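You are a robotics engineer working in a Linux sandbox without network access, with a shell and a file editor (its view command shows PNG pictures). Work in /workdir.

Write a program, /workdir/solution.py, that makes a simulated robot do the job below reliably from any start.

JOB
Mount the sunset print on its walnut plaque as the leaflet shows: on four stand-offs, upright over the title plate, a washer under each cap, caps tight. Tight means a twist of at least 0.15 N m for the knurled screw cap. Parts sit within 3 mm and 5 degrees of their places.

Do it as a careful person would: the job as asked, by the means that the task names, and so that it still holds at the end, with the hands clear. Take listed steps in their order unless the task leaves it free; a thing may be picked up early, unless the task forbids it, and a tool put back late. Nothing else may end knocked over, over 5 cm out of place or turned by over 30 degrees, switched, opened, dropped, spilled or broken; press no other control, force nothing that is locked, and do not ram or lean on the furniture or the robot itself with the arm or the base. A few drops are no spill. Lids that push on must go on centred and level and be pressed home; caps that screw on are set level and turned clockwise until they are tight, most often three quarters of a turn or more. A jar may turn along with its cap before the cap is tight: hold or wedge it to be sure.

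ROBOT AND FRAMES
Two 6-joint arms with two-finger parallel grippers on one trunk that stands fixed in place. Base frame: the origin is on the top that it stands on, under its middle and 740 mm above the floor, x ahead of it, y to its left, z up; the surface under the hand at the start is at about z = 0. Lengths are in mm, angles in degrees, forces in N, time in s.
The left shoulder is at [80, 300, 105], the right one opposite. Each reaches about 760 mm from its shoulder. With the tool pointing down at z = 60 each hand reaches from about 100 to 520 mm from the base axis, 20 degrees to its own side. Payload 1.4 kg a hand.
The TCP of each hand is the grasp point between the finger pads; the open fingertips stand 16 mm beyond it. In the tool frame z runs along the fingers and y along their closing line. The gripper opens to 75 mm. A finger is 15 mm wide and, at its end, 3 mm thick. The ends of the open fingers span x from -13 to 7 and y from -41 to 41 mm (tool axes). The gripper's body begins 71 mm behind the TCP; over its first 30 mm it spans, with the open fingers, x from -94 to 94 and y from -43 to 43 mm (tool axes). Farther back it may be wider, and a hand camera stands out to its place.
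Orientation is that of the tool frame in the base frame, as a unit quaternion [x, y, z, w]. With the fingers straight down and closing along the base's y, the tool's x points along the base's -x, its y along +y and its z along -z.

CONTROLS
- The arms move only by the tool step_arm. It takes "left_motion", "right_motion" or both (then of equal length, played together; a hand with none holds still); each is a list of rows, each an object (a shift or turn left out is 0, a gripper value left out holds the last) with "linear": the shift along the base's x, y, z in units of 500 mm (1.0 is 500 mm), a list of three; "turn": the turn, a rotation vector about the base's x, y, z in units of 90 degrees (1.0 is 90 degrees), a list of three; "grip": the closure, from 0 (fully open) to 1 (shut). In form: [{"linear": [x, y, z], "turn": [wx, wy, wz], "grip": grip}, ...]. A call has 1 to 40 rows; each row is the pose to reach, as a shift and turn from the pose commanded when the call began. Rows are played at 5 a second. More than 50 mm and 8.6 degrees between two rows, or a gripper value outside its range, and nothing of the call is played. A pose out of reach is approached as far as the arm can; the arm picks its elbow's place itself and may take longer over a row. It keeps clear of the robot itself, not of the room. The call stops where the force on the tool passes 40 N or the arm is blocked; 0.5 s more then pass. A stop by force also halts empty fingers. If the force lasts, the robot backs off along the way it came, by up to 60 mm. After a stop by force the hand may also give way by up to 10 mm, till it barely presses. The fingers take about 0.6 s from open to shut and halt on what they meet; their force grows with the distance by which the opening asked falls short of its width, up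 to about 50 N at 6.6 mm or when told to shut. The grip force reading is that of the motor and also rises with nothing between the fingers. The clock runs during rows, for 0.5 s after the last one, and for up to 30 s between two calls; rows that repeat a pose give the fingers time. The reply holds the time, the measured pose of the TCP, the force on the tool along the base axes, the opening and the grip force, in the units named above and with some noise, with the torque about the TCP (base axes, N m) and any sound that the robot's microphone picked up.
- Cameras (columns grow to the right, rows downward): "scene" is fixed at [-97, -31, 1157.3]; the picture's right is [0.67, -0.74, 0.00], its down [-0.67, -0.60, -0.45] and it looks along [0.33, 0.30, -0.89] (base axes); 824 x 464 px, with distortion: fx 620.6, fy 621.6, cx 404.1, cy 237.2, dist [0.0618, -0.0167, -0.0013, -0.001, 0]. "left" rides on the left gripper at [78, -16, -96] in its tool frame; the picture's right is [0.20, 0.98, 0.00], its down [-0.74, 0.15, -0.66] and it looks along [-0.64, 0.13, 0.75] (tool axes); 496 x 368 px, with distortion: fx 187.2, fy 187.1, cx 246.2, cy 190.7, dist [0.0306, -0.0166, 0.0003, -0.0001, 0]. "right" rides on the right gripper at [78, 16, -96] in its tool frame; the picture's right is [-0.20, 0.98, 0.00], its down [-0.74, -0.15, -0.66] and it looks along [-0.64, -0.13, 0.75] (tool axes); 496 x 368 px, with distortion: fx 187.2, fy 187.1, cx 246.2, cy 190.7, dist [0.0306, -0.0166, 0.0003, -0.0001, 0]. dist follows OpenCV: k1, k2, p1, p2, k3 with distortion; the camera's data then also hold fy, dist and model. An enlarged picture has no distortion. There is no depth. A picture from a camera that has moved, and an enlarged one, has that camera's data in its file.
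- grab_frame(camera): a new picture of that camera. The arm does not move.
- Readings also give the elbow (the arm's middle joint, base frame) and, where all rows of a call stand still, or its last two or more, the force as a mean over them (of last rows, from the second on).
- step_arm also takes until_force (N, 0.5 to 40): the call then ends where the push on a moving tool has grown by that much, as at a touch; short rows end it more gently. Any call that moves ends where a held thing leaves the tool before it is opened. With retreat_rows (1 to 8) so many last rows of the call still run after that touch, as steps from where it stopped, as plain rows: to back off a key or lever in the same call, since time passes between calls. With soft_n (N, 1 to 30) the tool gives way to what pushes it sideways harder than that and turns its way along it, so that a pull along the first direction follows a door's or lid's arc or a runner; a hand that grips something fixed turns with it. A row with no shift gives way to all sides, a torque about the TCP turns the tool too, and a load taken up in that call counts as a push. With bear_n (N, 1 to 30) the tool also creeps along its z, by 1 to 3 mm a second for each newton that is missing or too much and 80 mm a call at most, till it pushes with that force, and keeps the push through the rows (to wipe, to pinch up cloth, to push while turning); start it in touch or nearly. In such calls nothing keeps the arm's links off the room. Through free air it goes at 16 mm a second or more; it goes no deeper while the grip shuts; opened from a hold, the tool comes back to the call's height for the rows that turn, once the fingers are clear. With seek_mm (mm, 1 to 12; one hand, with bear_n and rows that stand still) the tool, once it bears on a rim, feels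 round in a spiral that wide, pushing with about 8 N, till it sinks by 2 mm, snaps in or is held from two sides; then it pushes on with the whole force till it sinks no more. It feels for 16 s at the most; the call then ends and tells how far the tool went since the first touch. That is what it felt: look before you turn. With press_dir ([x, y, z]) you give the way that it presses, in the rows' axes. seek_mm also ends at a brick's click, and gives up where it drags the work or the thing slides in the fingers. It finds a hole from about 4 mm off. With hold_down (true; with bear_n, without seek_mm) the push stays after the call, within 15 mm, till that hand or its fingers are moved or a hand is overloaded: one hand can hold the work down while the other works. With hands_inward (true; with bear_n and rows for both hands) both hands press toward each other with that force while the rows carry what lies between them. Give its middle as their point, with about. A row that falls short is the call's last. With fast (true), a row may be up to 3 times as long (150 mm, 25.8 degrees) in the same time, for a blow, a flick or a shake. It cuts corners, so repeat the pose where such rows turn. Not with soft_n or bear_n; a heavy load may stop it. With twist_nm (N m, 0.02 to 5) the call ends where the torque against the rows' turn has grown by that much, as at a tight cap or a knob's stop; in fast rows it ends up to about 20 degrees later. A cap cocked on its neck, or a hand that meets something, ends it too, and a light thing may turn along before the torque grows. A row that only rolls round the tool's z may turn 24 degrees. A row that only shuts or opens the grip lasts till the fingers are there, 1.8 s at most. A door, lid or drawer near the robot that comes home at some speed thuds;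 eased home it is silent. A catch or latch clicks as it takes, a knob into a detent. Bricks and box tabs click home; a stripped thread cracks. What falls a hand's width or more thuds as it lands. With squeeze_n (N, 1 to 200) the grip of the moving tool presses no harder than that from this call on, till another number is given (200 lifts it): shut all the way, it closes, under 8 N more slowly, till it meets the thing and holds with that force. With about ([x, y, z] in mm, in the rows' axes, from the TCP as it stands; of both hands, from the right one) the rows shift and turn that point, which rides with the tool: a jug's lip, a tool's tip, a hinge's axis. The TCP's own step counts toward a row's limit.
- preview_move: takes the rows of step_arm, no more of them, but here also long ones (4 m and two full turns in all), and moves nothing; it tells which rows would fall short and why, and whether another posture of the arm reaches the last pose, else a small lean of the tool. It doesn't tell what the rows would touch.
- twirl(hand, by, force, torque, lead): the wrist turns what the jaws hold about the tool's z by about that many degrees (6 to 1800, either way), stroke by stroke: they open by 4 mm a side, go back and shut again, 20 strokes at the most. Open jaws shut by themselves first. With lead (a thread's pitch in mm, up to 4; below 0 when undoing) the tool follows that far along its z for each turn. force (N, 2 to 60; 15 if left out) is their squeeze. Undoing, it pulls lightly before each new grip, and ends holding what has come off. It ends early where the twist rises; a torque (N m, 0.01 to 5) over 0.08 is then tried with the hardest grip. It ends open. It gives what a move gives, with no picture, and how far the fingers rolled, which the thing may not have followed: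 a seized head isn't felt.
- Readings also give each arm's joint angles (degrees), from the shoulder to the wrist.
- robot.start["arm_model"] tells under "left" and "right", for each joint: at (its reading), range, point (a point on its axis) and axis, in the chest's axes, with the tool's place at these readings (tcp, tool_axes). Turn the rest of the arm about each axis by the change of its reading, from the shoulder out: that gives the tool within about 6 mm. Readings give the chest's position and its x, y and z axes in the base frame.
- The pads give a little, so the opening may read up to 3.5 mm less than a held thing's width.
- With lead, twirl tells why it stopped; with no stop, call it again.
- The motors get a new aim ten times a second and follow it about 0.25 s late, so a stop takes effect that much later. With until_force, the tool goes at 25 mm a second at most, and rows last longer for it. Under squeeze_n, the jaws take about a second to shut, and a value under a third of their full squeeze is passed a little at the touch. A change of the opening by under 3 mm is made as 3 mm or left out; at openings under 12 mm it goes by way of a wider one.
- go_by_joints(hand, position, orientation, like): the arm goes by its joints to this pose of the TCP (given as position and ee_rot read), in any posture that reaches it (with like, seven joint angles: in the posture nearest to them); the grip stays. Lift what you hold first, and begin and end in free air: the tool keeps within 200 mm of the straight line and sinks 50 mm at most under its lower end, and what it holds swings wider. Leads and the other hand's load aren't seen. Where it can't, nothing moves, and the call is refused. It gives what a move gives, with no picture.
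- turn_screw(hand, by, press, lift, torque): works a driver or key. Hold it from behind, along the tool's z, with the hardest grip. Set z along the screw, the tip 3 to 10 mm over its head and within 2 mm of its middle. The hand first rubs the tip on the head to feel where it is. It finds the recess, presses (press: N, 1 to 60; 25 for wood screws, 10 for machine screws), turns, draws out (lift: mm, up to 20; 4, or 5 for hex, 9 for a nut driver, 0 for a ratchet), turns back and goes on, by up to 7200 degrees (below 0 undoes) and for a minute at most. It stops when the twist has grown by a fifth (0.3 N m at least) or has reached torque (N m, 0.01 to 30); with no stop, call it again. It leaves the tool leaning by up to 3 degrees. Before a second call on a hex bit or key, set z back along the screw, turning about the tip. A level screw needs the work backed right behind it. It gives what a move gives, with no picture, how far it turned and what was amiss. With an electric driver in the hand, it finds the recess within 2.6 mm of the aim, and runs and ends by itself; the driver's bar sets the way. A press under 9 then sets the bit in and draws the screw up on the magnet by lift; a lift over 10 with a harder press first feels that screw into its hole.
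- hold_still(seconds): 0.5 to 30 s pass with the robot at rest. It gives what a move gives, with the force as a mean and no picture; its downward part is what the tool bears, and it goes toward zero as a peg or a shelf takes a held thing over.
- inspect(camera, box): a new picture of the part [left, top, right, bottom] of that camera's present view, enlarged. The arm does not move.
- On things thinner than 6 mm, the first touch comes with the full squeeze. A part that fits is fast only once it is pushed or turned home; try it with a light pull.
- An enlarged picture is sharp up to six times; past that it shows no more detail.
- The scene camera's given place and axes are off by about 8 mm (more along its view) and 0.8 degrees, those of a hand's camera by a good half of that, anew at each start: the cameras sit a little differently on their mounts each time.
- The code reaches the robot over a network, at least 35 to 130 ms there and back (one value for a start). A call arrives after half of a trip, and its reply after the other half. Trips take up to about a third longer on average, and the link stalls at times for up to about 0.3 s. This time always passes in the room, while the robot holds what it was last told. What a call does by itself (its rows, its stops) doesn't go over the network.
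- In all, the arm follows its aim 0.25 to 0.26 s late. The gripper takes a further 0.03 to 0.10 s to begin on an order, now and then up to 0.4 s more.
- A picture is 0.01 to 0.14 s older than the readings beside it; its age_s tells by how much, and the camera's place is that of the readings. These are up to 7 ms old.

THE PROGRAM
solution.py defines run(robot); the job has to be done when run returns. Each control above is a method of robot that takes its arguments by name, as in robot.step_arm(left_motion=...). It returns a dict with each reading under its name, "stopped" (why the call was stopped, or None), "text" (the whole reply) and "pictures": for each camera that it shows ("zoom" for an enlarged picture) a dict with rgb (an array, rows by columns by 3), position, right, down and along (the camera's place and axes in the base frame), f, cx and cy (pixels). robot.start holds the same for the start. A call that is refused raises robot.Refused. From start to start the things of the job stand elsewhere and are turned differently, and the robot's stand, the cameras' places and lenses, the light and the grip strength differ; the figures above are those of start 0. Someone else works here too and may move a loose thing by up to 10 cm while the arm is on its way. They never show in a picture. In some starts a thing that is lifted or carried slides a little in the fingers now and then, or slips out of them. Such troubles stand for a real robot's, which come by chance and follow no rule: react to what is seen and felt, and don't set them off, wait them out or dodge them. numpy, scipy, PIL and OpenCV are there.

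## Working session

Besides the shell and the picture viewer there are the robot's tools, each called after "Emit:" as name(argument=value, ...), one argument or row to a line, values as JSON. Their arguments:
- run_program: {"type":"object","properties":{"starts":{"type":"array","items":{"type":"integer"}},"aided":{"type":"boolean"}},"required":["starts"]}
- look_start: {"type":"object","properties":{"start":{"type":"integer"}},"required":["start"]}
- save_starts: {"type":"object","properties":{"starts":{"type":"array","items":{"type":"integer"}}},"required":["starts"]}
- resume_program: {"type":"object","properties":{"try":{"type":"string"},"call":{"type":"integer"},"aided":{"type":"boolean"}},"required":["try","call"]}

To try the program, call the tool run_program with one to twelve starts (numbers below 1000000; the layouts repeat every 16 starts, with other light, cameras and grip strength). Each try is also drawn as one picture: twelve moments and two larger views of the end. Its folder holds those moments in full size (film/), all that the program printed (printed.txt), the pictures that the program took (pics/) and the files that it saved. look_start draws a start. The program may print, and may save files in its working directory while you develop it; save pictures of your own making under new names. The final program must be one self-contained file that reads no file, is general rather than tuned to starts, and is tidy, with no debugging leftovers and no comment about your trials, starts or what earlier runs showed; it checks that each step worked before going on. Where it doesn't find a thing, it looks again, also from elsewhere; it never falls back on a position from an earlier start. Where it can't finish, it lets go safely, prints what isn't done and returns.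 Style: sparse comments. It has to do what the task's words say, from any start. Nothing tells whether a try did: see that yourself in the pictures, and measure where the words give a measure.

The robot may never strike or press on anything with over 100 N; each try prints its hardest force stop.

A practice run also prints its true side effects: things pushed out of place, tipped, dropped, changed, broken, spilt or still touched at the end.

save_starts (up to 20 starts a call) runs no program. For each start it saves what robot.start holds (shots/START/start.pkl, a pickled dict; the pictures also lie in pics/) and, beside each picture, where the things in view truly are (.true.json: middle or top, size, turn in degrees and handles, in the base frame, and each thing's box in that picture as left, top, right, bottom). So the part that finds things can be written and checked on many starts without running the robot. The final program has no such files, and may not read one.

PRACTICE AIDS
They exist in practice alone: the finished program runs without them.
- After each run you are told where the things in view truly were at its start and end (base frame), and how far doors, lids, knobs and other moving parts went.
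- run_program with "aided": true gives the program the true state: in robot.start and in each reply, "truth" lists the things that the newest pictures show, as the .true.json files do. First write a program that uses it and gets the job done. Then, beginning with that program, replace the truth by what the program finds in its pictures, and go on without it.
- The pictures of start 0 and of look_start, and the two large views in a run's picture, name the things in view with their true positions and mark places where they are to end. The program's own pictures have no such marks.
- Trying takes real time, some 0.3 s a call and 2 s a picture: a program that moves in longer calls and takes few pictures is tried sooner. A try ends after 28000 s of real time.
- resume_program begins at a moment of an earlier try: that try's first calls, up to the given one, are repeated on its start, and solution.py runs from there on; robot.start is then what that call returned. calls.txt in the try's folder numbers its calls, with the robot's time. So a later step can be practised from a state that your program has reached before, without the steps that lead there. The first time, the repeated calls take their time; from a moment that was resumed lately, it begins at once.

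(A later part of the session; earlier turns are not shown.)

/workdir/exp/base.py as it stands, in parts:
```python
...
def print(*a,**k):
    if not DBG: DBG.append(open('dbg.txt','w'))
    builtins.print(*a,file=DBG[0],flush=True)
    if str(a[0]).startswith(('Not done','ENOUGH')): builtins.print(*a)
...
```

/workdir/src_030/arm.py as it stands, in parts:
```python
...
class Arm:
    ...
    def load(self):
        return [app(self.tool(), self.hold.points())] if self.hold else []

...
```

View /workdir/runs/031_start111/film.png

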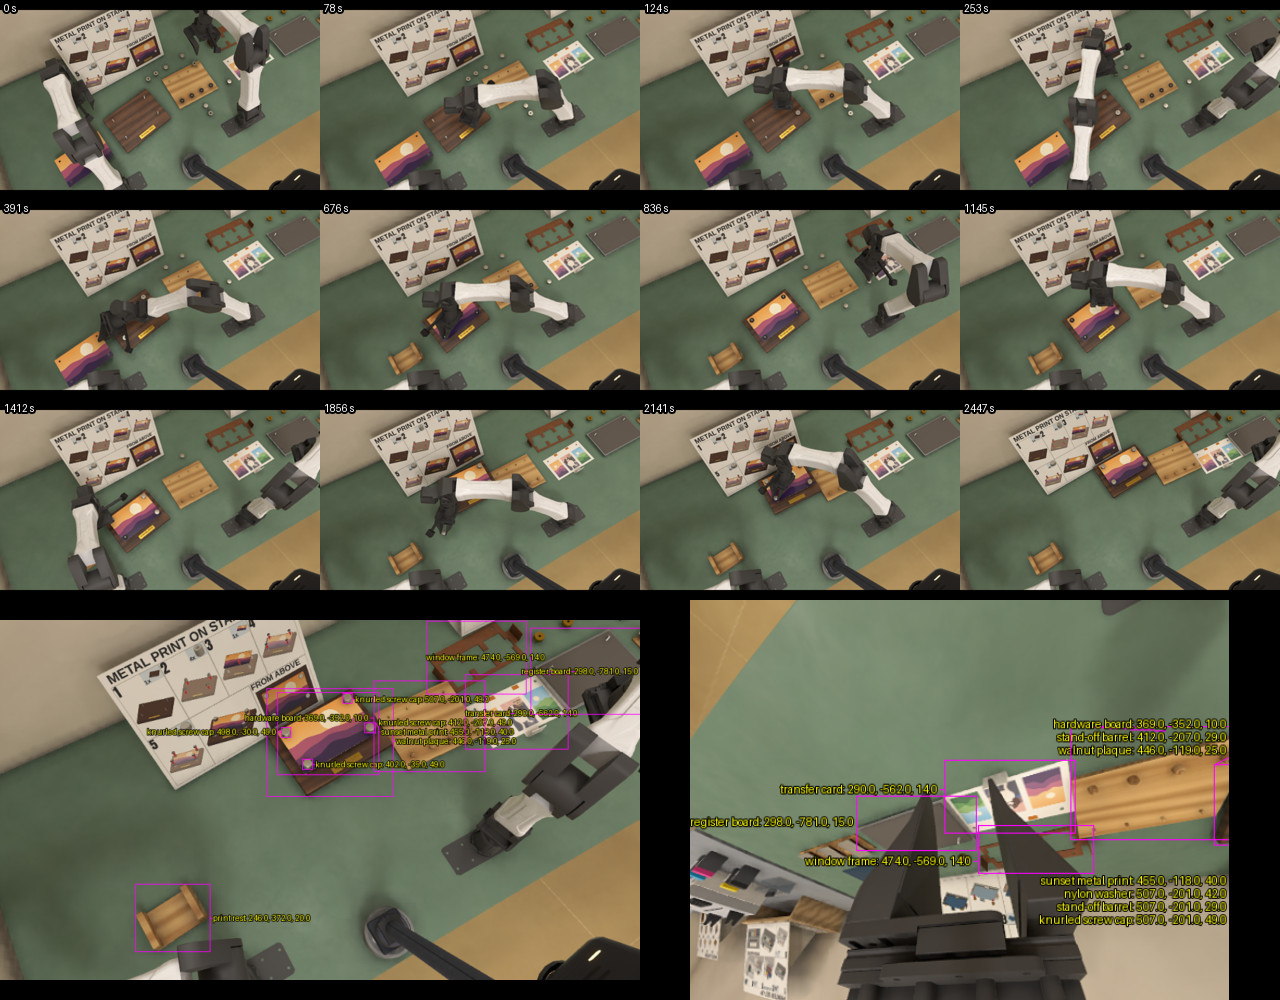

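```bash
cd /workdir && cat src/caps.py; cat t21.py
```

```text
class Caps(Hardware):
    """Sets the caps on the studs and screws them down."""
    ENTERED, START, HOME, THREAD, FIRM = 2.4, 52.6, 49., 1340., .36

    def __init__(self, scene, washers):
        super().__init__(scene, CAP)
        self.washers, self.turned, self.first, self.stalls, self.tried = washers, 0., None, 0, []

    def step(self):
        if self.washers.done():
            return super().step()
        self.washers.step()
        return False

    def recover(self):
        (super() if self.washers.done() else self.washers).recover()

    def approach(self, arm, k, yaw):
        """Also looks whether the washer is still there; if not, it has to be seen to first."""
        super().approach(arm, k, yaw)
        face = np.concatenate([r * circle(24) for r in (5.5, 7., 8.5)]) + (*self.scene.stud(k)[:2], self.scene.stack[k])
        px = arm.close.project(face)
        black = is_black(sample(arm.close.img, px[None])[0])[arm.close.clear(px)]
        print('  washer', len(black), black.sum() / max(1, len(black)))  #D
        if len(black) > 25 and black.mean() < .4:
            self.washers.placed = [k]
            raise Setback('a washer has left its stud')

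    def release(self, arm, k):
        self.turned, self.first, self.stalls, self.tried = 0., None, 0, []
        self.scene.stack[k] = self.START - CAP.height / 2
        super().release(arm, k)

    def around(self, k, yaw, lean=0., z=51.5):
        R = down(yaw, lean)
        return pose(R, vec(*self.scene.stud(k)[:2], z) - R @ PAD)

    def arc(self, arm, k, lean):
        """The longest run of yaws, clockwise, through which this arm can turn the cap."""
        self.scene.furnish(arm, self.scene.stud(k), idle=False)
        best, run, roll = [], [], None
        for yaw in range(720, 0, -10):
            T = self.around(k, yaw, lean)
            if self.scene.strain(arm, [T], OPEN, 4.) > 1.2:
                run = []
                continue
            roll, last = arm.solve(T)[5], roll
            run = (run if run and abs(roll - last) < 40 else []) + [yaw]
            best = max(best, run, key=len)
        spare = max(0, len(best) - 21) // 2
        return best[spare:spare + 21]

    def swing(self, arm, k, lean, start, end, z, pace, **options):
        """Turns the hand about the stud."""
        yaws = np.linspace(start, end, int(abs(end - start) / 2.5) + 2)
        arm.follow([arm.solve(self.around(k, yaw, lean, z)) for yaw in yaws], pace, **options)

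    def stroke(self, arm, k, lean, start, end):
        """Grips the cap, turns it and goes back: fast with a grip that would slip, near the end slowly. Tells whether it is tight."""
        slow = self.turned + start - end > self.THREAD - 250
        arm.grip(0., 5, squeeze_n=200 if slow else 35)
        if abs(arm.width + 1 - 2 * CAP.radius) > 3:
            raise Setback('the fingers missed the cap')
        try:
            self.swing(arm, k, lean, start, end, 50., 34. if slow else 85., twist_nm=.2, fast=not slow)
            resisted = arm.torque[2] > .2
        except Stopped:
            resisted = True
        turned = (start - facing(arm.tool()) + 30) % 360 - 30
        print(f'  stroke {slow} {resisted} w {arm.width:.1f} turned {turned:.0f} of {self.turned:.0f}', arm.aim - arm.q, arm.force, arm.torque, app(arm.tool(), PAD) - self.scene.stud(k))  #D
        self.turned += turned
        tight = resisted and arm.width > CAP.radius and self.withstands(arm, k, lean, start - turned)
        arm.grip(OPEN, 3)
        if resisted:
            arm.settle()
        self.swing(arm, k, lean, start - turned, start, 51.5, 85., fast=True)
        return tight

    def withstands(self, arm, k, lean, yaw):
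        """Twists on in small steps with the hardest grip, till the wrist bears well over the twist that is asked or the fingers slip."""
        arm.grip(0., 2, squeeze_n=200)
        most, self.stalls = 0., self.stalls + 1
        for ahead in range(2, 21, 2):
            arm.follow([arm.solve(self.around(k, yaw - ahead, lean, 50.))])
            print(f'   twist {ahead} {wrap(yaw - facing(arm.tool())):.1f} {arm.torque[2]:.2f}')  #D
            most = max(most, arm.torque[2])
            if most > self.FIRM or ahead > 5 and arm.torque[2] < max(.13, most - .08):
                break
        return most > max(.23, self.FIRM - .04 * self.stalls)

    def level(self, arm, k):
        z = self.height(k, self.scene.sight(arm, k), self.START - 3.6 * min(1., self.turned / self.THREAD), (.6, .6, 3.))
        self.first = self.first or z
        return z

    def check(self, k):
        """Turns the cap until it is tight and has come down."""
        scene = self.scene
        ways = [(arm, lean, self.arc(arm, k, lean)) for arm in scene.arms for lean in (0., 12., -12.)]
        arm, lean, yaws = max(ways, key=lambda w: min(len(w[2]), 15) - abs(w[1]) / 3 - 2 * (w[0] in scene.parked) - 4 * self.tried.count(w[:2]))
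        self.tried.append((arm, lean))
        print('tighten', k, arm.side, lean, yaws[:1], len(yaws))  #D
        if len(yaws) < 4:
            raise Setback('there is no room to turn a cap')
        scene.park(scene.other(arm))
        scene.travel(arm, leaning(arm, self.around(k, yaws[0], lean, 85.)), OPEN)
        seen = self.level(arm, k)
        for z in (66., 51.5):
            arm.slide(self.around(k, yaws[0], lean, z), 6., within=1.5)
        if self.level(arm, k) is None and seen is None:
            self.missing(arm, k, SEAT[2] + WASHER.height)
        for n in itertools.count(1):
            if self.turned > 2 * self.THREAD or n > 40:
                raise Setback('a cap does not get tight')
            tight = self.stroke(arm, k, lean, yaws[0], yaws[-1])
            if tight or n % 4 == 0:
                z = self.level(arm, k)
                if tight and z and (z < self.first - 2 or z < self.HOME + 1.5):
                    break
            arm.slide(self.around(k, yaws[0], lean), within=2.)
        if z < self.HOME - 1.5 and self.turned > 1.4 * self.THREAD:
            print('Not done: one cap has no washer under it.')
        scene.stack[k] = self.HOME + CAP.height / 2
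        arm.rise(30.)
import pickle,sys,glob,numpy as np
np.set_printoptions(precision=0,suppress=True,linewidth=170)
for d in sorted(sum((glob.glob(f'runs/{r}_start*') for r in sys.argv[1:]),[])):
    try: L=pickle.load(open(d+'/log.pkl','rb'))
    except Exception as e: continue
    idx=[i for i,e in enumerate(L) if e['out'] and e['out'].get('truth')]
    if not idx: continue
    print(d,len(L),'truth till',idx[-1])
    prev=None;tcp={}
    for i in idx:
        o=L[i]['out']
        old=dict(tcp)
        for s in('left','right'):
            if s+'_position' in o: tcp[s]=np.array(o[s+'_position'])
        now=o['truth']
        if prev is not None and L[i]['name'] not in('grab_frame','inspect'):
            for name in {t['name'] for t in now}:
                A=[np.array(t['centre']) for t in prev if t['name']==name];B=[np.array(t['centre']) for t in now if t['name']==name]
                gone=[a for a in A if min(np.linalg.norm(a-b) for b in B)>8];new=[b for b in B if not A or min(np.linalg.norm(a-b) for a in A)>8]
                lim=170 if 'print' in name else 50
                gone=[a for a in gone if min(np.linalg.norm(a-p) for p in old.values())>lim];new=[a for a in new if min(np.linalg.norm(a-p) for p in tcp.values())>lim]
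                if gone and new: print('   ',i,L[i]['name'],L[i]['tag'],o.get('clock'),name,gone,'->',new,'tcp',[round(min(np.linalg.norm(g-p) for p in old.values())) for g in gone],[round(min(np.linalg.norm(g-p) for p in tcp.values())) for g in gone])
        prev=now
```

```bash
cd /workdir && awk '/pick cap right \[ 471/{f=1} f' runs/031_start111/dbg.txt | cut -c1-170 | grep -vE "^    (held|miss)" | head -120; grep -n "" runs/031_start111/calls.txt | sed -n '940,950p'; ls runs/031_start111/ck_*Caps*
```

```text
pick cap right [ 471.24 -233.66    6.  ] 3.0 of 1
  seen cap 0.83 [2.56 2.58 0.84] [-0.02 -0.03  1.  ]
  seen cap 0.87 [ 0.21 -0.8   0.51] [-0.01 -0.05  1.  ]
  seen cap 0.89 [-0.74  0.31 -0.34] [-0.02 -0.04  1.  ]
  shut 20.6 [-0.71 -0.3  -1.27 -0.48  0.48  0.4 ] [3.5 1.8 0.1]
seat 0 315 -14.7
    plaque (np.float64(0.94), 308) [-0.17 -0.08  0.  ] [ 0.64  0.39 -1.72 -0.18 -0.6   0.07]
  washer 57 0.9453991
    plaque (np.float64(1.0), 208) [-0.26 -0.16  0.  ] [ 0.9   0.58 -1.21 -0.04 -0.28 -0.15]
    line_up gave up [[-3.83 -2.22  3.94]]
    plaque (np.float64(1.0), 204) [-0.26  0.05  0.  ] [ 1.3   0.12 -1.06 -0.04 -0.19 -0.15]
    line_up gave up [[0.23 1.32 4.88]]
    plaque (np.float64(0.97), 260) [ 0.19 -0.01  0.  ] [ 0.6   0.38 -1.81 -0.27 -0.45  0.14]
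    plaque (np.float64(0.96), 248) [-0.34 -0.1   0.  ] [ 0.75  0.42 -1.68 -0.33 -0.52  0.13]
  dip 0.5 [-0.19 -0.27  0.13] [ 0.13  2.55 -2.6   1.8  -1.13 -0.24] [-3.1 -5.3  1.1]
    plaque (np.float64(0.97), 251) [-0.49  0.04  0.  ] [ 0.9   0.36 -1.61 -0.35 -0.55  0.12]
  dip 0.3 [-0.16 -0.39  0.38] [ 0.07  2.51 -2.6   1.81 -1.11 -0.25] [-3.1 -6.9  0. ]
    plaque (np.float64(0.94), 224) [ 0.22 -0.12  0.  ] [ 0.38  0.55 -1.72 -0.26 -0.48  0.1 ]
    plaque (np.float64(0.94), 213) [0.08 0.06 0.  ] [ 0.32  0.51 -1.58 -0.24 -0.5   0.1 ]
  dip -0.1 [ 0.13 -0.55 -1.27] [-0.3   2.97 -3.34  2.83 -1.18  0.82] [-1.9 -2.5 -0.1]
    plaque (np.float64(0.93), 211) [-0.16 -0.01  0.  ] [ 0.37  0.5  -1.6  -0.25 -0.5   0.1 ]
  dip 1.3 [-0.13 -0.23  1.2 ] [-0.3   2.82 -3.33  2.83 -1.08  0.82] [-1.8 -2.1  1.8]
    plaque (np.float64(0.97), 218) [0.32 0.07 0.  ] [-0.04  0.45 -1.65 -0.05 -0.41  0.18]
    plaque (np.float64(0.98), 213) [0.31 0.02 0.  ] [-0.29  0.47 -1.53  0.09 -0.43  0.22]
    plaque (np.float64(0.96), 226) [0.1  0.15 0.  ] [-0.34  0.37 -1.49  0.1  -0.55  0.22]
    plaque (np.float64(0.96), 227) [-0.42  0.22  0.  ] [-0.22  0.26 -1.34  0.09 -0.65  0.22]
  dip -0.3 [-0.94 -0.31 -0.35] [-0.27  3.17 -2.79  2.45 -1.04 -0.39] [1.  0.3 3.7]
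    plaque (np.float64(0.97), 230) [ 0.25 -0.1   0.  ] [-0.3   0.31 -1.27  0.11 -0.7   0.22]
  dip -0.3 [-1.18 -0.1  -0.45] [-0.19  3.24 -2.87  2.47 -1.15 -0.39] [1.  0.8 4.6]
    plaque (np.float64(0.96), 230) [-0.05  0.1   0.  ] [-0.18  0.08 -1.66  0.09 -0.58  0.15]
    plaque (np.float64(0.97), 231) [-0.16  0.08  0.  ] [-0.13  0.01 -1.65  0.08 -0.62  0.14]
  dip -0.4 [ 0.85  1.41 -0.35] [ 0.23  3.1  -3.35  2.47 -1.17 -0.43] [0.7 0.8 1.1]
    plaque (np.float64(0.97), 235) [-0.06 -0.05  0.  ] [-0.11  0.03 -1.69  0.07 -0.65  0.14]
  dip -0.2 [ 1.01  0.96 -1.93] [ 0.22  3.1  -3.35  2.5  -1.17 -0.43] [0.6 0.8 0.4]
    line_up gave up [[-1.57 -0.83  1.88]]
  sought anew 20.0 [0. 0. 0. 0. 0. 0.]
    plaque None [0. 0. 0.] [-0.06  0.02 -0.93  0.04 -0.36  0.08]
search 1
  sought anew 20.0 [0. 0. 0. 0. 0. 0.]
  sought anew 20.0 [0. 0. 0. 0. 0. 0.]
  sought anew 20.0 [0. 0. 0. 0. 0. 0.]
  sought anew 20.0 [0. 0. 0. 0. 0. 0.]
  sought anew 8.0 [ 11.91 -51.23   0.     0.     0.    -0.37]
  sought anew 20.0 [0. 0. 0. 0. 0. 0.]
SETBACK the plaque is not where it was ['step', 'step', 'seat', 'sight', 'sight']
seat 0 315 -20.1
  sought anew 20.0 [0. 0. 0. 0. 0. 0.]
    plaque None [0. 0. 0.] [ 0. -0.  0.  0. -0. -0.]
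search 2
  sought anew 20.0 [ 114.75 -127.38    0.      0.      0.    -10.86]
SETBACK the plaque is not where it was ['step', 'step', 'seat', 'approach', 'approach', 'sight', 'sight']
seat 0 300 -20.1
    plaque (np.float64(0.86), 288) [0.3  0.11 0.  ] [-0.66 -0.24  0.6  -0.21 -0.53  0.07]
  washer 67 0.99441755
    plaque (np.float64(0.92), 211) [-0.1  0.1  0. ] [-0.3  -0.4   0.76 -0.17 -0.72  0.11]
    plaque (np.float64(0.91), 213) [0.03 0.09 0.  ] [-0.35 -0.45  0.92 -0.18 -0.84  0.1 ]
    plaque (np.float64(0.87), 185) [-0.3  -0.14  0.  ] [-0.28 -0.42  0.71 -0.11 -0.87  0.05]
  dip -0.4 [ 0.53 -1.05  1.38] [ 0.28  1.96 -1.86  1.51 -1.07  0.86] [-2.7 -3.5  2.8]
    plaque (np.float64(0.89), 186) [0.27 0.4  0.  ] [-0.28 -0.53  0.9  -0.14 -0.86  0.09]
  dip 1.5 [ 0.73 -0.58  1.35] [ 0.27  2.34 -1.86  1.51 -1.07  0.76] [-1.8 -3.3  3.5]
    plaque (np.float64(0.94), 230) [-0.23 -0.46  0.  ] [-0.06  0.24  0.73 -0.11 -0.94 -0.02]
    plaque (np.float64(0.91), 229) [ 0.18 -0.22  0.  ] [-0.27  0.57  0.56 -0.14 -0.9  -0.  ]
    plaque (np.float64(0.93), 249) [0.16 0.   0.  ] [-0.42  0.53  0.33 -0.27 -0.92  0.  ]
    plaque (np.float64(0.89), 222) [-0.32  0.04  0.  ] [-0.33  0.49  0.6  -0.3  -0.93 -0.02]
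  dip 2.2 [ 0.6  -0.68  1.28] [-0.04  1.37  0.16  0.77 -1.68 -0.  ] [-0.9 -1.7  4.1]
    plaque (np.float64(0.89), 219) [-0.31  0.17  0.  ] [-0.26  0.41  0.76 -0.3  -0.94 -0.04]
  dip 1.4 [ 0.47 -0.43  1.57] [-0.08  1.43  0.16  0.78 -1.67 -0.  ] [-1.1 -0.5  3.7]
    plaque (np.float64(0.92), 187) [ 0.48 -0.14  0.  ] [-0.99  0.6  -0.12  0.06 -0.67 -0.02]
    plaque (np.float64(0.93), 186) [ 0.62 -0.01  0.  ] [-1.33  0.6  -1.58  0.13 -0.58  0.04]
    plaque (np.float64(0.89), 183) [0.43 0.02 0.  ] [-1.49  0.46 -2.51  0.47 -0.39  0.11]
    plaque (np.float64(0.91), 174) [-0.04  0.28  0.  ] [-1.47  0.4  -1.57  0.53 -0.52  0.12]
  dip 2.4 [-0.28 -0.18  1.28] [-0.08  1.52 -3.28  2.53  2.3  -0.02] [-4.  -2.3 -3.6]
    plaque (np.float64(0.92), 177) [-0.18  0.32  0.  ] [-1.38  0.3  -1.06  0.59 -0.59  0.13]
  dip 1.4 [-0.17 -0.28  0.9 ] [-0.13  1.61 -3.24  2.53  2.3  -0.02] [-2.5 -2.2 -2.6]
    plaque (np.float64(0.9), 192) [-0.25 -0.4   0.  ] [-1.03  0.76 -3.12  0.44 -0.45  0.06]
    line_up gave up [[ 1.28 -1.15  3.37]]
    plaque (np.float64(0.92), 216) [ 0.03 -0.46  0.  ] [-0.74  1.33 -3.51  0.09 -0.13  0.04]
    plaque (np.float64(0.88), 202) [-0.41 -0.43  0.  ] [-0.19  1.7  -4.6  -0.1  -0.02 -0.07]
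  sought anew 20.0 [0. 0. 0. 0. 0. 0.]
    plaque None [0. 0. 0.] [-0.19  1.67 -4.53 -0.1  -0.02 -0.07]
search 3
  sought anew 20.0 [0. 0. 0. 0. 0. 0.]
  sought anew 20.0 [0. 0. 0. 0. 0. 0.]
  sought anew 8.0 [  27.65 -114.31    0.      0.      0.     -2.43]
  sought anew 20.0 [0. 0. 0. 0. 0. 0.]
  sought anew 20.0 [  39.53 -107.14    0.      0.      0.      4.32]
SETBACK the plaque is not where it was ['step', 'step', 'seat', 'thread', 'sight', 'sight']
set down [ 138.   -500.      8.94] -18.843251922174698
pick cap right [ 137.21 -500.9     6.  ] 0.5 of 2
  seen cap 0.89 [ 2.41 -1.5   1.3 ] [0.04 0.02 1.  ]
  seen cap 0.81 [-0.68  0.39  0.34] [-0.05  0.02  1.  ]
  shut 20.9 [ 0.22 -1.26 -0.72  0.4   0.61 -0.23] [ 0.5 -0.8  5.3]
seat 0 315 -3.1
    plaque (np.float64(0.85), 276) [ 0.42 -0.17  0.  ] [-0.15  0.26  1.33 -0.07 -0.79  0.22]
  washer 66 0.9574421
    plaque (np.float64(0.87), 232) [ 0.11 -0.07  0.  ] [-0.29  0.34  1.73 -0.17 -0.81  0.18]
    plaque (np.float64(0.84), 209) [-0.    0.11  0.  ] [-0.28  0.28  1.83 -0.21 -0.79  0.17]
  dip 2.2 [1.3  0.5  1.64] [ 0.32  2.8  -2.    1.73 -1.43  1.07] [2.1 0.1 5.3]
    plaque (np.float64(0.83), 207) [-0.2  -0.02  0.  ] [-0.27  0.27  1.91 -0.21 -0.81  0.15]
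  dip 1.8 [1.37 0.53 1.62] [ 0.32  2.96 -2.02  1.72 -1.43  1.17] [-2.8 -1.6  3.5]
    plaque (np.float64(0.85), 222) [ 0.34 -0.39  0.  ] [-0.42  0.77  1.32 -0.21 -0.77  0.23]
    plaque (np.float64(0.85), 225) [ 0.22 -0.16  0.  ] [-0.5   0.94  1.28 -0.23 -0.77  0.26]
    plaque (np.float64(0.84), 215) [-0.36  0.14  0.  ] [-0.43  0.83  1.56 -0.21 -0.79  0.23]
  dip 3.0 [-0.38  0.62  2.57] [-0.08  2.42 -2.    1.72 -1.25  1.13] [-0.8  0.6  1.3]
tighten 0 right 0.0 [500] 21
    plaque (np.float64(0.94), 203) [-0.15  0.39  0.  ] [ 0.21 -0.71  0.47 -0.18 -0.48 -0.05]
  check 0.94 75 z 54.2 [ 0.35 -0.41  1.59  0.95 -0.42 -0.09]
    plaque (np.float64(0.91), 139) [-0.1  -0.15  0.  ] [ 0.53 -0.24  1.31 -0.25 -0.49  0.06]
  check 0.95 76 z 53.4 [ 0.3  -0.22  0.81 -1.58 -0.03  0.01]
  stroke False False w 21.0 turned 200 of 0 [ 0.39 -0.44 -1.68  1.4   1.18  1.16] [3.1 1.7 0.2] [-0.15  0.14  0.03] [ 1.39 -1.19 -1.18]
  stroke False False w 20.4 turned 199 of 200 [ 0.27 -0.84 -0.97  0.77  0.99  1.95] [4.4 2.4 0.6] [-0.07 -0.05  0.06] [ 0.73 -0.33  0.25]
  stroke False False w 20.9 turned 199 of 399 [ 0.4  -0.64 -1.17  0.88  0.7   1.65] [5.4 2.1 1.2] [-0.11  0.06  0.05] [ 0.92 -0.49  1.11]
  stroke False False w 20.4 turned 199 of 598 [ 0.18 -0.81 -1.2   0.89  0.6   1.25] [6.1 2.9 1.9] [-0.19  0.15  0.03] [-0.6   1.5  -0.16]
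    plaque (np.float64(0.88), 134) [-0.34 -0.04  0.  ] [ 0.81  0.11  0.78 -0.5  -0.12  0.09]
  check 0.93 74 z 51.4 [ 0.72  0.08  0.92 -1.74  0.08 -0.05]
  stroke False False w 20.9 turned 200 of 798 [ 0.45 -0.87 -1.04  0.91 -0.66  1.66] [5.  3.  0.5] [-0.01  0.06  0.04] [ 0.81 -0.54 -0.86]
  ! 1533 step_arm stopped in row 4 (right hand): the torque grew by the amount asked; the commanded pose is now the measured one []
  stroke True True w 20.7 turned 9 of 997 [0. 0. 0. 0. 0. 0.] [1.8 3.1 4.2] [ 0.21 -0.27 -0.03] [-0.7   1.15  0.58]
   twist 2 -0.1 0.03
   twist 4 2.0 0.06
940:940 1495.0 s go_by_joints
941:941 1497.4 s step_arm
942:942 1497.4 s grab_frame
943:943 1497.5 s inspect
944:944 1499.2 s step_arm
945:945 1504.3 s step_arm
946:946 1509.3 s step_arm
947:947 1509.4 s grab_frame
948:948 1509.5 s inspect
949:949 1512.3 s step_arm
950:950 1512.3 s grab_frame
runs/031_start111/ck_1191_Caps.pkl
runs/031_start111/ck_1213_Caps.pkl
runs/031_start111/ck_1423_Caps.pkl
runs/031_start111/ck_1433_Caps.pkl
runs/031_start111/ck_1443_Caps.pkl
runs/031_start111/ck_1487_Caps.pkl
runs/031_start111/ck_533_Caps.pkl
runs/031_start111/ck_548_Caps.pkl
runs/031_start111/ck_676_Caps.pkl
runs/031_start111/ck_732_Caps.pkl
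runs/031_start111/ck_739_Caps.pkl
runs/031_start111/ck_760_Caps.pkl
runs/031_start111/ck_834_Caps.pkl
runs/031_start111/ck_845_Caps.pkl
runs/031_start111/ck_887_Caps.pkl
runs/031_start111/ck_944_Caps.pkl
runs/031_start111/ck_960_Caps.pkl
```

```bash
cd /workdir && cat > t30.py <<'E'
import pickle,sys,numpy as np
np.set_printoptions(precision=1,suppress=True,linewidth=200)
run,a,b=sys.argv[1],int(sys.argv[2]),int(sys.argv[3]);side=sys.argv[4] if len(sys.argv)>4 else None
L=pickle.load(open(f'runs/{run}/log.pkl','rb'))
names=sys.argv[5].split(',') if len(sys.argv)>5 else ['plaque']
for i in range(a,min(b,len(L))):
    e=L[i];o=e['out']
    if not o: print(i,e['name'],e['tag']);continue
    if e['name'] in('grab_frame','inspect'): continue
    s=side if side in('left','right') else ('left' if 'left_motion' in e['args'] or e['args'].get('hand')=='left' else 'right')
    tr=[(t['name'][:6],np.round(t['centre'],1).tolist()) for t in o.get('truth') or [] if any(n in t['name'] for n in names)]
    rows=e['args'].get(s+'_motion') or []
    last=rows[-1] if rows else {}
    print(i,e['name'][:4],s[0],len(rows),np.array(last.get('linear',[0,0,0]))*500,o.get('clock'),np.array(o[s+'_position']),np.array(o[s+'_joint angles'])[[0,1,3,4,5,6]],'w',o[s+'_width'],'F',np.array(o[s+'_wrist_force']),tr)
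E
python3 t30.py 031_start111 960 1200 right | cut -c1-250 | awk 'NR<25 || NR>130'
```

```text
960 step r 6 [-2.3  5.6 52.9] 1526.0 [ 471.2 -226.1   67.6] [ 20.7  36.5  72.2  72.8 102.  -75. ] w 20.6 F [ 1.  -0.2 -2.7] [('walnut', [294.0, 114.0, 25.0])]
961 step r 31 [-237.3  416.8    1.4] 1532.9 [238.9 196.5  95. ] [ 61.1  53.4  38.2  80.3  75.4 104.6] w 20.6 F [-3.9 -7.2 -2.6] [('walnut', [294.0, 114.0, 25.0])]
964 step r 4 [ -6.8   8.9 -20.2] 1534.6 [235.1 196.9  78.5] [ 61.5  53.6  41.6  78.   75.3 105.3] w 20.6 F [4.7 2.7 8. ] [('walnut', [294.0, 114.0, 25.0])]
965 step r 3 [-0.5 -1.   8.7] 1535.8 [234.8 197.1  78.8] [ 61.6  53.5  41.7  78.   75.3 105.9] w 20.6 F [ 1.7 -3.4  1.9] [('walnut', [294.0, 114.0, 25.0])]
966 step r 3 [-1.9  1.1 -0.1] 1537.1 [231.2 198.9  78.9] [ 62.2  53.5  41.5  78.   75.8 105.9] w 20.6 F [-3.  -5.4 -1.6] [('walnut', [294.0, 114.0, 25.0])]
967 step r 3 [-5.3  0.4 -1.9] 1538.3 [226.4 202.5  79.2] [ 62.7  53.9  40.9  78.   75.4 106. ] w 20.6 F [-3.2 -6.9 -1.8] [('walnut', [294.0, 114.0, 25.0])]
968 step r 3 [ 9.6 -4.3 -0. ] 1539.5 [229.3 203.3  79.4] [ 62.3  54.6  39.7  78.3  74.9 105.5] w 20.6 F [-1.4 -1.4  0.2] [('walnut', [294.0, 114.0, 25.0])]
969 step r 3 [ 5.  -1.1 -2.5] 1540.7 [229.8 203.2  79.2] [ 62.3  54.6  39.6  78.4  75.1 105.8] w 20.6 F [0.1 0.6 2.5] [('walnut', [294.0, 114.0, 25.0])]
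970 step r 4 [ 2.7 -1.6 46.2] 1542.0 [233.2 200.9  98.2] [ 62.2  51.9  40.2  78.3  76.4 105.1] w 20.6 F [ 1.3  1.2 -1.3] [('walnut', [294.0, 114.0, 25.0])]
971 step r 6 [  0.7   1.6 -40.2] 1543.8 [232.8 201.2  92.8] [ 62.2  52.3  40.8  78.2  76.2 107.1] w 20.6 F [-0.9 -1.4  1.2] [('walnut', [294.0, 114.0, 25.0])]
972 step r 3 [1.1 1.1 2.1] 1545.2 [234.1 202.   88.7] [ 62.2  52.7  40.7  78.2  76.2 109.1] w 20.6 F [-0.9 -2.4 -0.6] [('walnut', [294.0, 114.0, 25.0])]
973 step r 6 [-0.1 -0.1 -0.1] 1547.0 [234.6 202.6  87. ] [ 62.2  53.1  40.4  78.1  76.2 108.7] w 20.6 F [-4.8 -6.2 -2. ] [('walnut', [294.0, 114.0, 25.0])]
974 step r 3 [-1.7 -1.7 -1.7] 1548.2 [233.5 201.9  86.8] [ 62.2  53.2  40.3  78.2  76.2 106.9] w 20.6 F [-0.8 -1.2  1.1] [('walnut', [294.0, 114.0, 25.0])]
975 step r 6 [ 0.1 -0.1 -0.7] 1549.9 [233.1 201.9  87. ] [ 62.1  53.2  40.3  78.1  75.9 106.7] w 20.6 F [0.5 1.1 0.9] [('walnut', [294.0, 114.0, 25.0])]
976 step r 6 [ 0.  -0.  -0.1] 1551.7 [233.7 201.5  86.4] [ 62.1  53.2  40.4  78.1  76.2 106.6] w 20.6 F [-1.8 -1.4 -0.1] [('walnut', [294.0, 114.0, 25.0])]
977 step r 6 [-0.1 -0.1  0.4] 1553.5 [234.8 201.9  84.2] [ 62.1  53.7  40.   78.3  76.4 106.8] w 20.6 F [-4.8 -6.1 -2.1] [('walnut', [294.0, 114.0, 25.0])]
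978 step r 6 [-0.6 -0.7 -2.3] 1555.2 [233.5 202.2  84.8] [ 62.1  53.9  39.5  78.4  76.  105.6] w 20.6 F [-3.4 -5.5 -2. ] [('walnut', [294.0, 114.0, 25.0])]
979 step r 3 [ -5.2 -11.3 -22. ] 1556.4 [231.9 198.9  77.7] [ 62.   53.5  41.8  77.9  75.3 107.7] w 20.6 F [1.2 1.7 5.1] [('walnut', [294.0, 114.0, 25.0])]
980 step r 3 [ 3.9  6.8 10.2] 1557.6 [232.6 199.4  78.1] [ 61.9  53.5  41.9  78.   75.3 108.7] w 20.6 F [-0.5 -1.   4. ] [('walnut', [294.0, 114.0, 25.0])]
981 step r 6 [-5.8  6.5 12.3] 1559.4 [233.3 200.9  89.5] [ 61.8  52.1  42.2  78.   74.5 112.3] w 20.6 F [-0.9 -0.1  0.8] [('walnut', [294.0, 114.0, 25.0])]
982 step r 3 [-0.5  2.   1.9] 1560.5 [232.6 202.   87.7] [ 61.8  52.2  42.5  78.   73.8 114.8] w 20.6 F [0.8 0.9 1.2] [('walnut', [294.0, 114.0, 25.0])]
983 step r 3 [0.9 0.7 1.5] 1561.7 [232.3 201.5  85.2] [ 61.9  52.2  43.1  78.   73.6 116.3] w 20.6 F [-2.6 -3.8 -0.1] [('walnut', [294.0, 114.0, 25.0])]
984 step r 6 [ 4.6 -1.5 -0.1] 1563.5 [233.4 203.3  88.8] [ 61.9  52.3  42.3  78.2  73.6 117.1] w 20.6 F [-3.1 -6.  -2.6] [('walnut', [294.0, 114.0, 25.0])]
985 step r 3 [-0.2 -1.5 -4.1] 1564.7 [234.1 201.8  82.4] [ 61.9  52.9  42.2  78.3  74.3 116.4] w 20.4 F [-3.7 -5.4 -1.1] [('walnut', [294.0, 114.0, 25.0])]
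1118 step r 3 [1.3 1.4 0.1] 1731.1 [231.1 200.7  76.7] [ 60.8  52.9  44.9  74.7  70.9 104.5] w 20.4 F [-3.4 -5.4 -1. ] [('walnut', [294.0, 113.0, 25.0])]
1119 step r 6 [ 0.5  1.1 42.4] 1732.9 [229.9 200.5  98. ] [ 60.8  49.9  46.   74.2  70.4 104.3] w 20.4 F [3.3 4.8 1.3] [('walnut', [294.0, 113.0, 25.0])]
1120 step r 3 [  1.    0.6 -36.2] 1734.1 [230.8 201.2  84.2] [ 60.8  51.3  46.4  73.9  70.6 106.7] w 20.4 F [-2.  -2.2  0.9] [('walnut', [294.0, 113.0, 25.0])]
1121 step r 6 [ 0.2 -0.1  0.1] 1735.8 [230.8 201.3  83.8] [ 60.9  51.3  46.4  73.9  70.6 106.9] w 20.4 F [-2.8 -4.5  0.4] [('walnut', [294.0, 113.0, 25.0])]
1122 step r 8 [ 0.3 -0.1 -0. ] 1738.0 [231.8 202.6  81.3] [ 60.9  51.9  45.9  73.9  70.7 107. ] w 20.4 F [-3.3 -6.1 -1.7] [('walnut', [294.0, 113.0, 25.0])]
1123 step r 6 [-1.5 -2.4 -0.5] 1739.8 [230.7 200.9  80.6] [ 60.9  51.9  45.8  73.9  70.9 104.2] w 20.4 F [-0.1 -0.6  0.7] [('walnut', [294.0, 113.0, 25.0])]
1126 step r 3 [ -0.4  -0.7 -11.4] 1741.2 [230.7 200.3  76.9] [ 60.9  52.2  46.1  73.8  71.2 104.2] w 20.4 F [0.7 0.8 1.1] [('walnut', [294.0, 113.0, 25.0])]
1129 step r 3 [-0.  -0.  -0.2] 1742.7 [230.7 200.5  76.7] [ 60.9  52.2  46.1  73.8  71.2 104.2] w 20.4 F [0.6 0.8 0.4] [('walnut', [294.0, 113.0, 25.0])]
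1132 step r 4 [ 0.8  1.5 46. ] 1744.4 [231.7 200.5  89. ] [ 60.8  50.8  46.   73.8  71.3 103.8] w 20.4 F [-1.  -1.1 -2.5] [('walnut', [294.0, 113.0, 25.0])]
1133 step r 4 [  6.    7.2 -30.9] 1745.7 [234.6 207.9  86. ] [ 60.6  50.9  47.5  70.6  69.7 104.6] w 20.4 F [0.  0.  1.2] [('walnut', [294.0, 113.0, 25.0])]
1134 step r 3 [ 0.6 -8.1 -4.5] 1746.9 [232.9 204.1  80.5] [ 60.5  51.4  47.5  71.6  69.8 104.6] w 20.4 F [-2.5 -3.5 -0.9] [('walnut', [294.0, 113.0, 25.0])]
1135 step r 3 [-0.2 -1.4 -0. ] 1748.1 [232.3 201.8  79.9] [ 60.5  51.4  47.5  72.3  69.8 104.6] w 20.4 F [-3.5 -5.7 -1.7] [('walnut', [294.0, 113.0, 25.0])]
1136 step r 3 [ 0.7  0.3 -0.5] 1749.3 [233.1 201.8  80.1] [ 60.5  51.7  46.8  72.8  70.1 104.6] w 20.4 F [-4.  -6.6 -2.2] [('walnut', [294.0, 113.0, 25.0])]
1137 step r 6 [ 0.9 -2.4  2.1] 1751.0 [236.6 202.9  85.6] [ 60.5  51.9  44.9  73.5  71.2 103.1] w 20.4 F [-2.3 -2.8  0. ] [('walnut', [294.0, 113.0, 25.0])]
1138 step r 3 [ -4.8  -8.1 -13.1] 1752.2 [233.3 197.9  76.4] [ 60.2  51.4  48.   72.3  70.1 102.6] w 20.4 F [1.9 3.7 3.6] [('walnut', [294.0, 113.0, 25.0])]
1139 step r 4 [-4.9  8.  48.4] 1753.6 [232.5 199.8  93.8] [ 60.2  49.6  48.   72.9  69.2 106.4] w 20.4 F [ 2.2  3.5 -0.8] [('walnut', [294.0, 113.0, 25.0])]
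1140 step r 6 [  5.5  -1.1 -39.4] 1755.4 [233.2 198.6  82.6] [ 60.2  50.4  48.8  73.   69.2 109.4] w 20.4 F [-1.5 -1.5  0.3] [('walnut', [294.0, 113.0, 25.0])]
1141 step r 6 [-3.3  4.6  4.2] 1757.2 [233.7 201.1  86.3] [ 60.2  50.   49.   72.9  68.8 113.5] w 20.4 F [-0.1 -1.6  0. ] [('walnut', [294.0, 113.0, 25.0])]
1142 step r 6 [ 5.5 -2.  -5. ] 1758.9 [235.3 200.2  82.7] [ 60.1  50.3  49.1  73.   69.  114.3] w 20.4 F [-0.9  0.4  1.3] [('walnut', [294.0, 113.0, 25.0])]
1143 step r 6 [-5.1  3.2  3.2] 1760.7 [233.  199.8  82. ] [ 60.2  50.   49.9  72.9  68.3 115.5] w 20.4 F [-1.2 -0.9  1.7] [('walnut', [294.0, 113.0, 25.0])]
1144 step r 8 [ 5. -1.  1.] 1762.9 [231.7 197.9  79.2] [ 60.2  49.7  51.1  72.7  68.2 117. ] w 20.4 F [-3.8 -5.6 -2. ] [('walnut', [294.0, 113.0, 25.0])]
1145 step r 3 [-3.  -5.2 -8.9] 1764.1 [231.8 197.4  78.4] [ 60.2  49.7  51.1  72.8  68.2 117. ] w 20.4 F [-0.1  0.2  0.2] [('walnut', [294.0, 113.0, 25.0])]
1146 step r 8 [0.7 1.3 3.3] 1766.2 [231.  194.5  78.5] [ 60.1  48.9  52.4  72.5  68.2 117.3] w 20.4 F [-0.6 -0.8  0.9] [('walnut', [294.0, 113.0, 25.0])]
1147 step r 4 [10.2 18.8  5.2] 1767.7 [241.  211.7  81.2] [ 60.2  49.8  51.2  68.   68.5 116.7] w 20.4 F [-2.9 -5.4 -1.3] [('walnut', [294.0, 113.0, 25.0])]
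1148 step r 6 [ -6.9 -11.8  38.4] 1769.6 [236.7 206.   90.3] [ 60.2  48.9  50.6  70.6  68.5 116.6] w 20.4 F [ 1.4  2.4 -1.1] [('walnut', [294.0, 113.0, 25.0])]
1149 step r 3 [ -4.7 -11.7 -21.8] 1770.8 [231.6 196.5  78.9] [ 60.4  48.2  53.6  70.7  69.  116.2] w 20.4 F [3.5 6.4 0.3] [('walnut', [294.0, 113.0, 25.0])]
1150 step r 7 [  3.4   4.1 -20.9] 1772.8 [233.3 196.5  82.3] [ 60.3  47.7  53.7  70.6  69.1 117.2] w 20.4 F [-0.5 -1.6  0.2] [('walnut', [294.0, 113.0, 25.0])]
1151 step r 7 [ 6.1 12.8  7.5] 1774.7 [237.5 205.   81.9] [ 60.3  48.4  53.   68.2  69.2 115.1] w 20.4 F [-3.5 -4.  -1.6] [('walnut', [294.0, 113.0, 25.0])]
1152 step r 6 [-4.9 -8.3 -2.3] 1776.5 [238.4 205.   82.2] [ 60.2  48.4  53.   68.1  69.2 114.7] w 20.4 F [0.  0.6 1.1] [('walnut', [294.0, 113.0, 25.0])]
1153 step r 3 [-1.2  0.1  0.5] 1777.7 [236.5 203.   81.8] [ 60.1  48.4  53.   68.   69.2 110.6] w 20.4 F [-0.9 -0.5  0.6] [('walnut', [294.0, 113.0, 25.0])]
1154 step r 6 [ -7.  -10.4 -14. ] 1779.5 [232.3 199.1  73.5] [ 60.2  48.5  54.6  67.2  69.1 107.2] w 20.4 F [1.1 3.2 3.3] [('walnut', [294.0, 113.0, 25.0])]
1155 step r 6 [ 4.6  3.7 36.6] 1781.2 [234.1 198.5  75.6] [ 60.1  47.7  55.8  66.5  69.2 108.7] w 20.4 F [ 2.4  6.2 -2.1] [('walnut', [294.0, 113.0, 25.0])]
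1156 step r 3 [-5.4  3.5  9.5] 1782.4 [234.2 198.6  76.8] [ 60.1  47.5  55.8  66.8  69.1 110.7] w 20.4 F [ 1.   3.  -3.4] [('walnut', [294.0, 113.0, 26.0])]
1157 step r 3 [0.1 1.5 3. ] 1783.6 [235.  199.5  78.9] [ 60.1  47.2  55.8  67.   69.1 113.1] w 20.6 F [ 2.8  6.  -3.2] [('walnut', [294.0, 113.0, 27.0])]
1158 step r 6 [ -0.4   0.2 -33.1] 1785.4 [234.8 199.3  76.8] [ 60.1  47.4  56.   67.   69.  113.8] w 20.6 F [-3.3 -4.9 -3.6] [('walnut', [294.0, 113.0, 27.0])]
1159 step r 6 [-0.2  0.9  1.8] 1787.4 [235.1 199.5  77.8] [ 60.1  47.4  55.6  67.5  68.9 114.9] w 20.6 F [-1.5 -1.9 -1. ] [('walnut', [295.0, 113.0, 28.0])]
1160 step r 6 [-0.5  0.8  0.6] 1789.1 [234.9 199.5  78.6] [ 60.1  47.3  55.8  67.5  68.8 115.9] w 20.6 F [-0.3 -0.4 -1.1] [('walnut', [295.0, 113.0, 28.0])]
1161 step r 6 [-0.2  0.1  1.2] 1790.9 [235.  199.1  78.9] [ 60.1  47.1  56.   67.6  68.8 116.5] w 20.6 F [-4.4 -3.1 -2.5] [('walnut', [295.0, 113.0, 29.0])]
1162 step r 3 [-0.5  0.2  0.4] 1792.1 [234.6 199.3  78.6] [ 60.2  47.2  55.9  67.6  68.7 116.5] w 20.6 F [-4.2 -3.9 -3.5] [('walnut', [295.0, 113.0, 28.0])]
1163 step r 6 [ 0.5 -0.2  0.2] 1793.9 [234.3 199.8  78.8] [ 60.2  47.2  56.   67.5  68.7 116.9] w 20.6 F [-0.1  0.4 -1.1] [('walnut', [295.0, 113.0, 28.0])]
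1164 step r 6 [ 0.7 -0.3  0.6] 1795.7 [233.4 199.9  78.4] [ 60.3  47.2  56.   67.5  68.7 116.9] w 20.6 F [-2.4 -2.7 -1.5] [('walnut', [294.0, 113.0, 28.0])]
1165 step r 6 [0.  0.1 1.7] 1797.4 [233.2 199.9  78.3] [ 60.3  47.1  56.2  67.4  68.7 116.9] w 20.7 F [-0.2 -0.2 -2.5] [('walnut', [294.0, 113.0, 28.0])]
1166 step r 6 [0.  0.1 1.7] 1799.2 [232.6 197.1  80.7] [ 60.2  47.1  55.5  68.9  68.6 117. ] w 20.6 F [-3.1 -4.  -2.2] [('walnut', [294.0, 111.0, 30.0])]
1170 step r 37 [-148.6 -741.8  109.1] 1808.1 [  85.  -547.5  194.9] [-75.3  -9.5  97.4  80.7  90.2 -60.7] w 20.4 F [ 1.6 -2.5  1.4] [('walnut', [408.0, -12.0, 25.0])]
1171 step r 0 [0 0 0] 1812.5 [  84.6 -547.3  194.7] [-75.3  -9.5  97.4  80.7  90.2 -60.7] w 20.4 F [ 2.  -1.5  2.1] [('walnut', [408.0, -12.0, 25.0])]
1173 step r 0 [0 0 0] 1815.0 [  84.4 -547.2  194.6] [-75.3  -9.5  97.5  80.7  90.2 -60.7] w 20.4 F [ 2.2 -1.7  1.9] [('walnut', [408.0, -12.0, 25.0])]
1175 step r 0 [0 0 0] 1817.4 [  84.2 -547.1  194.5] [-75.4  -9.6  97.5  80.7  90.2 -60.7] w 20.4 F [ 1.5 -1.7  0.7] [('walnut', [408.0, -12.0, 25.0])]
1177 step r 0 [0 0 0] 1821.7 [  83.9 -546.8  194.3] [-75.4  -9.6  97.6  80.7  90.2 -60.8] w 20.4 F [ 0.8 -2.4  0.6] [('walnut', [408.0, -12.0, 25.0])]
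1179 step r 0 [0 0 0] 1825.6 [  83.6 -546.3  194. ] [-75.5  -9.6  97.6  80.7  90.2 -60.8] w 20.4 F [ 1.7 -2.   1.1] [('walnut', [408.0, -12.0, 25.0])]
1181 step r 0 [0 0 0] 1829.9 [  83.3 -546.1  193.9] [-75.5  -9.6  97.7  80.8  90.2 -60.8] w 20.4 F [ 0.9 -1.3  0.6] [('walnut', [408.0, -12.0, 25.0])]
1182 step r 19 [240.6 161.5 -51.6] 1834.3 [ 317.  -379.6  145.7] [  5.4   4.5 102.9  80.1 113.4 -67.7] w 20.4 F [ 0.3 -0.7  1.1] [('walnut', [408.0, -12.0, 25.0])]
1184 step r 9 [ -1.1 149.1   4.8] 1836.8 [ 319.8 -233.   145.7] [ 36.6   5.2 101.9  80.9 112.6 -66. ] w 20.4 F [-0.6 -3.1 -1. ] [('walnut', [408.0, -12.0, 25.0])]
1186 step r 9 [-64.2 130.7   1.7] 1839.2 [ 252.3 -103.5  147.8] [ 67.3   6.5 100.1  81.1 112.9 -65.7] w 20.4 F [-0.8 -3.1 -1.4] [('walnut', [408.0, -12.0, 25.0])]
1188 step r 18 [  -4.2 -396.6    1.9] 1843.5 [ 252.  -495.1  148.3] [-22.3   4.5 102.9  79.5 115.1 -68.7] w 20.4 F [ 4.  -0.7  1.4] [('walnut', [408.0, -12.0, 25.0])]
1190 step r 8 [-107.2  -75.4   -5.6] 1846.4 [ 140.3 -568.2  144.9] [-51.1   5.4 102.3  78.4 114.4 -69.7] w 20.4 F [-2.3  2.7 -0.3] [('walnut', [408.0, -12.0, 25.0])]
1192 step r 34 [ 93.8 774.  -55.9] 1855.3 [242.9 197.   93.5] [ 59.2  51.3  44.7  74.7  70.  102.8] w 20.4 F [-3.9 -6.2 -2.4] [('walnut', [408.0, -12.0, 25.0])]
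1196 step r 37 [-157.6 -743.2  104.8] 1864.4 [  86.2 -544.5  191.1] [-74.8 -10.1  98.7  80.1  90.2 -60.3] w 20.4 F [ 0.9 -2.4  1.2] [('walnut', [408.0, -12.0, 25.0])]
1197 step r 0 [0 0 0] 1869.6 [  85.5 -544.2  191.1] [-74.9 -10.1  98.8  80.1  90.3 -60.4] w 20.4 F [ 2.1 -2.   1.1] [('walnut', [408.0, -12.0, 25.0])]
1199 step r 0 [0 0 0] 1872.3 [  85.3 -544.   190.9] [-74.9 -10.2  98.8  80.1  90.3 -60.5] w 20.4 F [ 0.5 -1.4  1.3] [('walnut', [408.0, -12.0, 25.0])]
```

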